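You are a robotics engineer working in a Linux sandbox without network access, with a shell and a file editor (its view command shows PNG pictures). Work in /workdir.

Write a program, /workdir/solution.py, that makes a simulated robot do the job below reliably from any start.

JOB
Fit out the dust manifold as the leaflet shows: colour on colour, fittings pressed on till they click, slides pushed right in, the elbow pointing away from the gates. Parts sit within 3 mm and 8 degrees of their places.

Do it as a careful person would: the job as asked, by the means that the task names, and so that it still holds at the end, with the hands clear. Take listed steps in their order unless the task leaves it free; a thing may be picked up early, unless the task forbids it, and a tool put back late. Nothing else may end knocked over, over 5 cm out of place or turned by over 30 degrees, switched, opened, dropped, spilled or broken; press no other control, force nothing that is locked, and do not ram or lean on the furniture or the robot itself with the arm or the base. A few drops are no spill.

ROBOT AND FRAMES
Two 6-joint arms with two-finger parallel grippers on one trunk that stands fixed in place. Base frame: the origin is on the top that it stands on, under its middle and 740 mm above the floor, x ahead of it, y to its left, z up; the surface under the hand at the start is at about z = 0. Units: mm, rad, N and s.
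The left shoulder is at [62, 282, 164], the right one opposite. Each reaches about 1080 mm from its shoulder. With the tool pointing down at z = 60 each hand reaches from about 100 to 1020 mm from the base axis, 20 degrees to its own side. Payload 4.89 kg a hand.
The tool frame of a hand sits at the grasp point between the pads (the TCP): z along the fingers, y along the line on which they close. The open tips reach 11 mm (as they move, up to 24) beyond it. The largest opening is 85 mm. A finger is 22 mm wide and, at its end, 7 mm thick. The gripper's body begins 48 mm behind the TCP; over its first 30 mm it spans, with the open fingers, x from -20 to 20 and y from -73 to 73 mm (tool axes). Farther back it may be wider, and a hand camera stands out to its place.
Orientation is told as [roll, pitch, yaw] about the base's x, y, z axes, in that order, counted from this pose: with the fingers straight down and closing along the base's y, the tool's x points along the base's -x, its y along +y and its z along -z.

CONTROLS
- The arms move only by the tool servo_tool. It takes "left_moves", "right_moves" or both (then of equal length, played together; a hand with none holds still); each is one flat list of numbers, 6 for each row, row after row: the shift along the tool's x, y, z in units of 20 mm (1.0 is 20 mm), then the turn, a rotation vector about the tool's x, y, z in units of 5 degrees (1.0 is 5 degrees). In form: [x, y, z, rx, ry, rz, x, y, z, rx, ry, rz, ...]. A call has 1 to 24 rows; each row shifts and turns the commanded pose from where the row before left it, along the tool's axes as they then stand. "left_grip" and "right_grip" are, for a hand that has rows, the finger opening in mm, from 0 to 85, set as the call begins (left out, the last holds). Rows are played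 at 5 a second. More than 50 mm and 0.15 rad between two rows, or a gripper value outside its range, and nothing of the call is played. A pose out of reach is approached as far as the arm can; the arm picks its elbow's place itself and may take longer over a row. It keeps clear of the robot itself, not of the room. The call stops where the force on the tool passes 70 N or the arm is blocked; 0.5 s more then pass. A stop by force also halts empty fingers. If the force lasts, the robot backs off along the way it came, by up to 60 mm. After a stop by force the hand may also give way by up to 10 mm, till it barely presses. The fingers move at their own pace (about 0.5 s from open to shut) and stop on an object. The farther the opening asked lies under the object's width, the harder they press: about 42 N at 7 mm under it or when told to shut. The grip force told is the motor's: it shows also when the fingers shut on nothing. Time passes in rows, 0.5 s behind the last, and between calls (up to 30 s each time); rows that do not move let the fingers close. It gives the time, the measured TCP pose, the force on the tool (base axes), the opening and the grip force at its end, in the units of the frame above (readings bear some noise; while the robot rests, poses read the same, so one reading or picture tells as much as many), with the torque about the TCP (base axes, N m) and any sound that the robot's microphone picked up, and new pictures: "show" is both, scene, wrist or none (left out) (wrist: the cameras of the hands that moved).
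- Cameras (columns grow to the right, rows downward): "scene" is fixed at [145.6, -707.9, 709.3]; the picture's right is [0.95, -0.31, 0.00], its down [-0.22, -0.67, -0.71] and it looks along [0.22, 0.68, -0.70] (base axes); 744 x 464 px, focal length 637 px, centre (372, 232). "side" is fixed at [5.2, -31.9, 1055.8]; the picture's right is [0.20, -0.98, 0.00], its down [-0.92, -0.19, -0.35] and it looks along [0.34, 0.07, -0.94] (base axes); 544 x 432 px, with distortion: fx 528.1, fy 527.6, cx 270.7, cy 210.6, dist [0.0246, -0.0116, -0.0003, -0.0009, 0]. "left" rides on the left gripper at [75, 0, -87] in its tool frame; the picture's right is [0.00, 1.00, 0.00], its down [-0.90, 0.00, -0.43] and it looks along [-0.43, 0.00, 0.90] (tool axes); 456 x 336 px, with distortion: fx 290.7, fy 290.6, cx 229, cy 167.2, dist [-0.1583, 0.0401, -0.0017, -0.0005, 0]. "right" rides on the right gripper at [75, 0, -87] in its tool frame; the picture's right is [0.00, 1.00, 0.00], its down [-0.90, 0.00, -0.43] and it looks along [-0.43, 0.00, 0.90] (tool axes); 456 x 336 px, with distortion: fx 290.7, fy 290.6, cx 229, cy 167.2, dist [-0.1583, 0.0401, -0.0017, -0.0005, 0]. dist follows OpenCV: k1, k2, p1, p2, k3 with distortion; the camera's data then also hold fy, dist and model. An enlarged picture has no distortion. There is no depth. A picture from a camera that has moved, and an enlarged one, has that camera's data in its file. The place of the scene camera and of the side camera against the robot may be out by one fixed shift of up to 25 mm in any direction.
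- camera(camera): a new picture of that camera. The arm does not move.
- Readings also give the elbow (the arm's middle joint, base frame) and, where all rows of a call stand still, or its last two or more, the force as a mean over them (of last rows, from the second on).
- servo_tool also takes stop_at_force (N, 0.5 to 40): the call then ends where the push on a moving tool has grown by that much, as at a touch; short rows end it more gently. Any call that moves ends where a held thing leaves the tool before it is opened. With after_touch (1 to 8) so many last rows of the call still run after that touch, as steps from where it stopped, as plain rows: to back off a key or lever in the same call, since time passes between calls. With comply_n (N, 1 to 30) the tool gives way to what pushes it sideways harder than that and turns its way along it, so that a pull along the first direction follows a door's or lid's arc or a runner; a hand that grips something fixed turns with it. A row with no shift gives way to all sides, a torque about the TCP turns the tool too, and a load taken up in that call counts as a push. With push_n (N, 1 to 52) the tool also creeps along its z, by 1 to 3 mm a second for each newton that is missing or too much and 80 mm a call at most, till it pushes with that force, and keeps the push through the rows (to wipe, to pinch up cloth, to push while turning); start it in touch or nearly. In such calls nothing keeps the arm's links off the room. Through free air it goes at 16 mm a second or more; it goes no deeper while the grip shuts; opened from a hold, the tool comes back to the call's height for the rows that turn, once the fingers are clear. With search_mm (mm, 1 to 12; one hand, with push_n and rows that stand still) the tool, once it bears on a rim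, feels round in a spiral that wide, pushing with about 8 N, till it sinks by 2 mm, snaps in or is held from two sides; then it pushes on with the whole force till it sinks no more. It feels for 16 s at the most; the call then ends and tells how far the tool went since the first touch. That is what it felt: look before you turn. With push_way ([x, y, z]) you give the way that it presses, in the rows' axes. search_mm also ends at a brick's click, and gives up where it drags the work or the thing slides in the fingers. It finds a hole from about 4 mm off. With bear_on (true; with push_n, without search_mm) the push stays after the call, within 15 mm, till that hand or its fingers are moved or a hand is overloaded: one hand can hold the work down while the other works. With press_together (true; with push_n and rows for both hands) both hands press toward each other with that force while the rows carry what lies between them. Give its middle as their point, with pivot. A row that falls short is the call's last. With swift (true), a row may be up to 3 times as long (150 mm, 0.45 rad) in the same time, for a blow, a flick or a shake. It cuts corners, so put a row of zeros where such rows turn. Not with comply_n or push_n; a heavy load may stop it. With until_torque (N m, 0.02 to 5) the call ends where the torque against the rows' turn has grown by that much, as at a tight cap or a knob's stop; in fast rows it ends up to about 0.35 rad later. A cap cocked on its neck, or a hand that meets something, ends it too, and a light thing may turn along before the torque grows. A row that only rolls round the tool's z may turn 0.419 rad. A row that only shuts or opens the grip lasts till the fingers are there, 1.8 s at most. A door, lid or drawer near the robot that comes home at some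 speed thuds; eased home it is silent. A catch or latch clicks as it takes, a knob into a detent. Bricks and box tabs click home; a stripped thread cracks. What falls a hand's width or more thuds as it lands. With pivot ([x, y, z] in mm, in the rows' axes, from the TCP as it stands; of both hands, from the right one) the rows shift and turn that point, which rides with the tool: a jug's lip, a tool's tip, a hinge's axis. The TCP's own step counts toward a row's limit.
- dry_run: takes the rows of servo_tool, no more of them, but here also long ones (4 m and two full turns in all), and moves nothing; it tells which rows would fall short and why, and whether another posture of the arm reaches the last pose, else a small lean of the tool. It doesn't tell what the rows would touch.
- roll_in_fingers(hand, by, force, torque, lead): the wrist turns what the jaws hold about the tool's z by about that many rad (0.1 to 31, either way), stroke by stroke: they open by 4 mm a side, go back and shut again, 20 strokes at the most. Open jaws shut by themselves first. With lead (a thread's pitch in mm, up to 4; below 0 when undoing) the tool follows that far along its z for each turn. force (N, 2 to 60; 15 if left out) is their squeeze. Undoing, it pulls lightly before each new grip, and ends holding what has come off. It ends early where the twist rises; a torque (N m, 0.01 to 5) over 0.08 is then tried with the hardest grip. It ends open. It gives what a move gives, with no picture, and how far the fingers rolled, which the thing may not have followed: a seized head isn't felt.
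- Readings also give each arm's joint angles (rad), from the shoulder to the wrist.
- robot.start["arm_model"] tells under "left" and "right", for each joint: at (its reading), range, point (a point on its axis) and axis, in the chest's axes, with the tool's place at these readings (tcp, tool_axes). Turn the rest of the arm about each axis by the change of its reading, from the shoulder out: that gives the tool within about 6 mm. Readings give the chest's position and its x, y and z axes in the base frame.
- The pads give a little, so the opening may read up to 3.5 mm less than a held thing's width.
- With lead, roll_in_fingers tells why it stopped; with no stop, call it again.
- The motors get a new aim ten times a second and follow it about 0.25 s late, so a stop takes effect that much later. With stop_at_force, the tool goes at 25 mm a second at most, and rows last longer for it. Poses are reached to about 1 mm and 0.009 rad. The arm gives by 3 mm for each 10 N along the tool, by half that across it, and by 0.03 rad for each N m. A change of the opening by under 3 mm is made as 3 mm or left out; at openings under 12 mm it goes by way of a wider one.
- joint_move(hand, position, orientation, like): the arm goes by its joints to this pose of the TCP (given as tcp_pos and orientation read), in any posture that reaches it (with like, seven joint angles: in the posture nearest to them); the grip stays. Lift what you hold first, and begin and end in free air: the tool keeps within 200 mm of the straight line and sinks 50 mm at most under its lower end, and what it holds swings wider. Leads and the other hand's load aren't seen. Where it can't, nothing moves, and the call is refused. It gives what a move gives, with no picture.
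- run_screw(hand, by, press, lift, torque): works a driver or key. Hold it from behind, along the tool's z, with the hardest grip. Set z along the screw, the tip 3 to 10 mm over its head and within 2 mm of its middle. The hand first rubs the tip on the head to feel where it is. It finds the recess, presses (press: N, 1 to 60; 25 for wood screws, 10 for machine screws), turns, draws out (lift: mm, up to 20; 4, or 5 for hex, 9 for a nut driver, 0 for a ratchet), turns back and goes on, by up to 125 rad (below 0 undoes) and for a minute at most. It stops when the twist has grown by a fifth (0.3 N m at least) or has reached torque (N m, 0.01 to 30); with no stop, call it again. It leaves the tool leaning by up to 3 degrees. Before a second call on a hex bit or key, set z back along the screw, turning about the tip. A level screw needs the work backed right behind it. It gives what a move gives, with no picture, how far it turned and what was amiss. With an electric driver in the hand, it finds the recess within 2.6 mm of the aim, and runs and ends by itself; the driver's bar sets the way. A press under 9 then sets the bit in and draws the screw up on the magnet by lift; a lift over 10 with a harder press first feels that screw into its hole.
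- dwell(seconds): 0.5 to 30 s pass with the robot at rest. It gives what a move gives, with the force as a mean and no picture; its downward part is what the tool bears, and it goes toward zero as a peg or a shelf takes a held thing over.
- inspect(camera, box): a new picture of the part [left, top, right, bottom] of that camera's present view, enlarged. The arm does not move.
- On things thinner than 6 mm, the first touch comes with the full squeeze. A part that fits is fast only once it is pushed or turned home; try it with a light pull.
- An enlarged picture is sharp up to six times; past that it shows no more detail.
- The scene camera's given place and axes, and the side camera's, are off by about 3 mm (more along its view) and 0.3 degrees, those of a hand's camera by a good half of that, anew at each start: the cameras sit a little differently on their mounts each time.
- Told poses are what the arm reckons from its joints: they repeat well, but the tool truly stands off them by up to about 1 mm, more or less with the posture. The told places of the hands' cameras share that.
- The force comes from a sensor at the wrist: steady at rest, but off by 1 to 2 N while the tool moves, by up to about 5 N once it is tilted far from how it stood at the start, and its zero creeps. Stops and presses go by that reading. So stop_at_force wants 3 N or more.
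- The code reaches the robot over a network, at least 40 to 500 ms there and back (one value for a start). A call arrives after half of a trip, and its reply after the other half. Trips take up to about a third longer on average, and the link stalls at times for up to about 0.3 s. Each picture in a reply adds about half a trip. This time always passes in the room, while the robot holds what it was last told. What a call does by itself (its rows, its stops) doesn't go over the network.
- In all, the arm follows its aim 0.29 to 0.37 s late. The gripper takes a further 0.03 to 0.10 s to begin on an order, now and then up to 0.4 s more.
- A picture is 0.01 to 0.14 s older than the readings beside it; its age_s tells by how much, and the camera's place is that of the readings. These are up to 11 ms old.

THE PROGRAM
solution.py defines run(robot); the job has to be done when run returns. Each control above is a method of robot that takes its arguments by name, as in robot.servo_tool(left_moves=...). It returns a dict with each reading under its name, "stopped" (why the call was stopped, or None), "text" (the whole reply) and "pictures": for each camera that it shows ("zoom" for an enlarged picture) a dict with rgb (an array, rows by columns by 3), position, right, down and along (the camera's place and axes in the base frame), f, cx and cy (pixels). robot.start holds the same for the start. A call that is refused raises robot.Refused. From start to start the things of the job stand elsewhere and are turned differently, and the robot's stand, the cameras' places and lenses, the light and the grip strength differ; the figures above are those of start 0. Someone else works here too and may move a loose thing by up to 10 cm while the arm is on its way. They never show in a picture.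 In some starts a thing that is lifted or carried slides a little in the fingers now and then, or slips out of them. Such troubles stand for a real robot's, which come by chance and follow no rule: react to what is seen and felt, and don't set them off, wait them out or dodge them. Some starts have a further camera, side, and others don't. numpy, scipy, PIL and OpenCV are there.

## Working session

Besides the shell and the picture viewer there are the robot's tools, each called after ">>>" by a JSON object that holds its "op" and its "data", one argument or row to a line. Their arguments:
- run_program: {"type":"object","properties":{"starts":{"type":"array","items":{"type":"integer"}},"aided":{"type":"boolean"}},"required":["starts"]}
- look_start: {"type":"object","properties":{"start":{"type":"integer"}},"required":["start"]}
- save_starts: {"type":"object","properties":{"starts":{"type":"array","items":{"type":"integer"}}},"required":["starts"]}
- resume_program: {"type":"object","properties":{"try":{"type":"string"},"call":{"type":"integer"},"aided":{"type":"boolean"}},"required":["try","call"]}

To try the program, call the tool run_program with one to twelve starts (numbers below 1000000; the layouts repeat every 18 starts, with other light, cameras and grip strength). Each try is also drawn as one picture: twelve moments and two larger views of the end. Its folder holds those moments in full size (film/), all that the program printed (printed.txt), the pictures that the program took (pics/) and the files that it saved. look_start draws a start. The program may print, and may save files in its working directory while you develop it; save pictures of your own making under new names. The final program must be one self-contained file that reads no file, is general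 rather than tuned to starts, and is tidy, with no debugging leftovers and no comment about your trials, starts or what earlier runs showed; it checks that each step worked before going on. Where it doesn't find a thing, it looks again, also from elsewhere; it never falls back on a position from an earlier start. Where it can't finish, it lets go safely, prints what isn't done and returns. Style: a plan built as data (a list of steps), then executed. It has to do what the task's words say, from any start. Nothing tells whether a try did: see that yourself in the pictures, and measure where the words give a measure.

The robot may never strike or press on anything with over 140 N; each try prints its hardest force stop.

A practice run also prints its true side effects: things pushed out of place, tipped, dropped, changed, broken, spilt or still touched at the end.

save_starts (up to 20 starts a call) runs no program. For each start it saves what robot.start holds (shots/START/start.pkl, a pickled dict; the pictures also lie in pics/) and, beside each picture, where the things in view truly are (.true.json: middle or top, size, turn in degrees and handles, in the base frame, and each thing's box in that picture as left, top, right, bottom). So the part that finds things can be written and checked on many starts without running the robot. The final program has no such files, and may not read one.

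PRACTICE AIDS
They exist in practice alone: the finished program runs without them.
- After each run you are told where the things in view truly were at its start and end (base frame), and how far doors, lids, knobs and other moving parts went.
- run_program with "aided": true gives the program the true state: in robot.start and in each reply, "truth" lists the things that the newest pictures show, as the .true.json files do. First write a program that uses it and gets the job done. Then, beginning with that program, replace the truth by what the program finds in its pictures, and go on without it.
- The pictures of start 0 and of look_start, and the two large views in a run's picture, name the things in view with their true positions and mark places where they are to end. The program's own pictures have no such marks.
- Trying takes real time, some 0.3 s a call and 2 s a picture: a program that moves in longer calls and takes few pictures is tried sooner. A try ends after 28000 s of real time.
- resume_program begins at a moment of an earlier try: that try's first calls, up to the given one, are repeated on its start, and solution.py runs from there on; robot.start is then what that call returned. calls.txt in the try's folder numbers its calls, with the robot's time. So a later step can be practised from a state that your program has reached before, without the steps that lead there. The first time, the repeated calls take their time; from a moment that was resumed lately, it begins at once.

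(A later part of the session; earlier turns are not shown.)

View /workdir/tmp/end55.png

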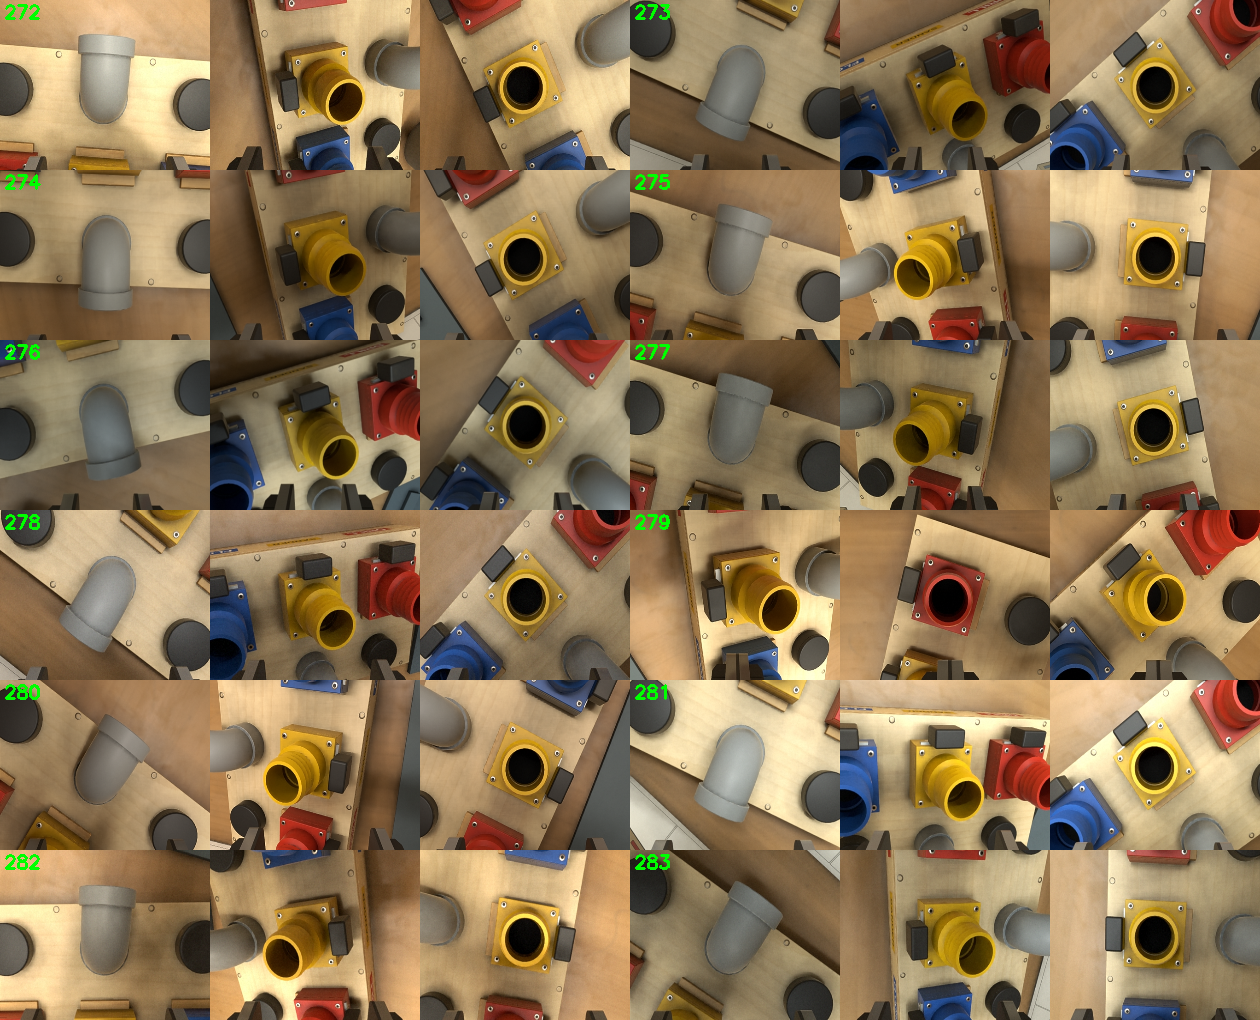

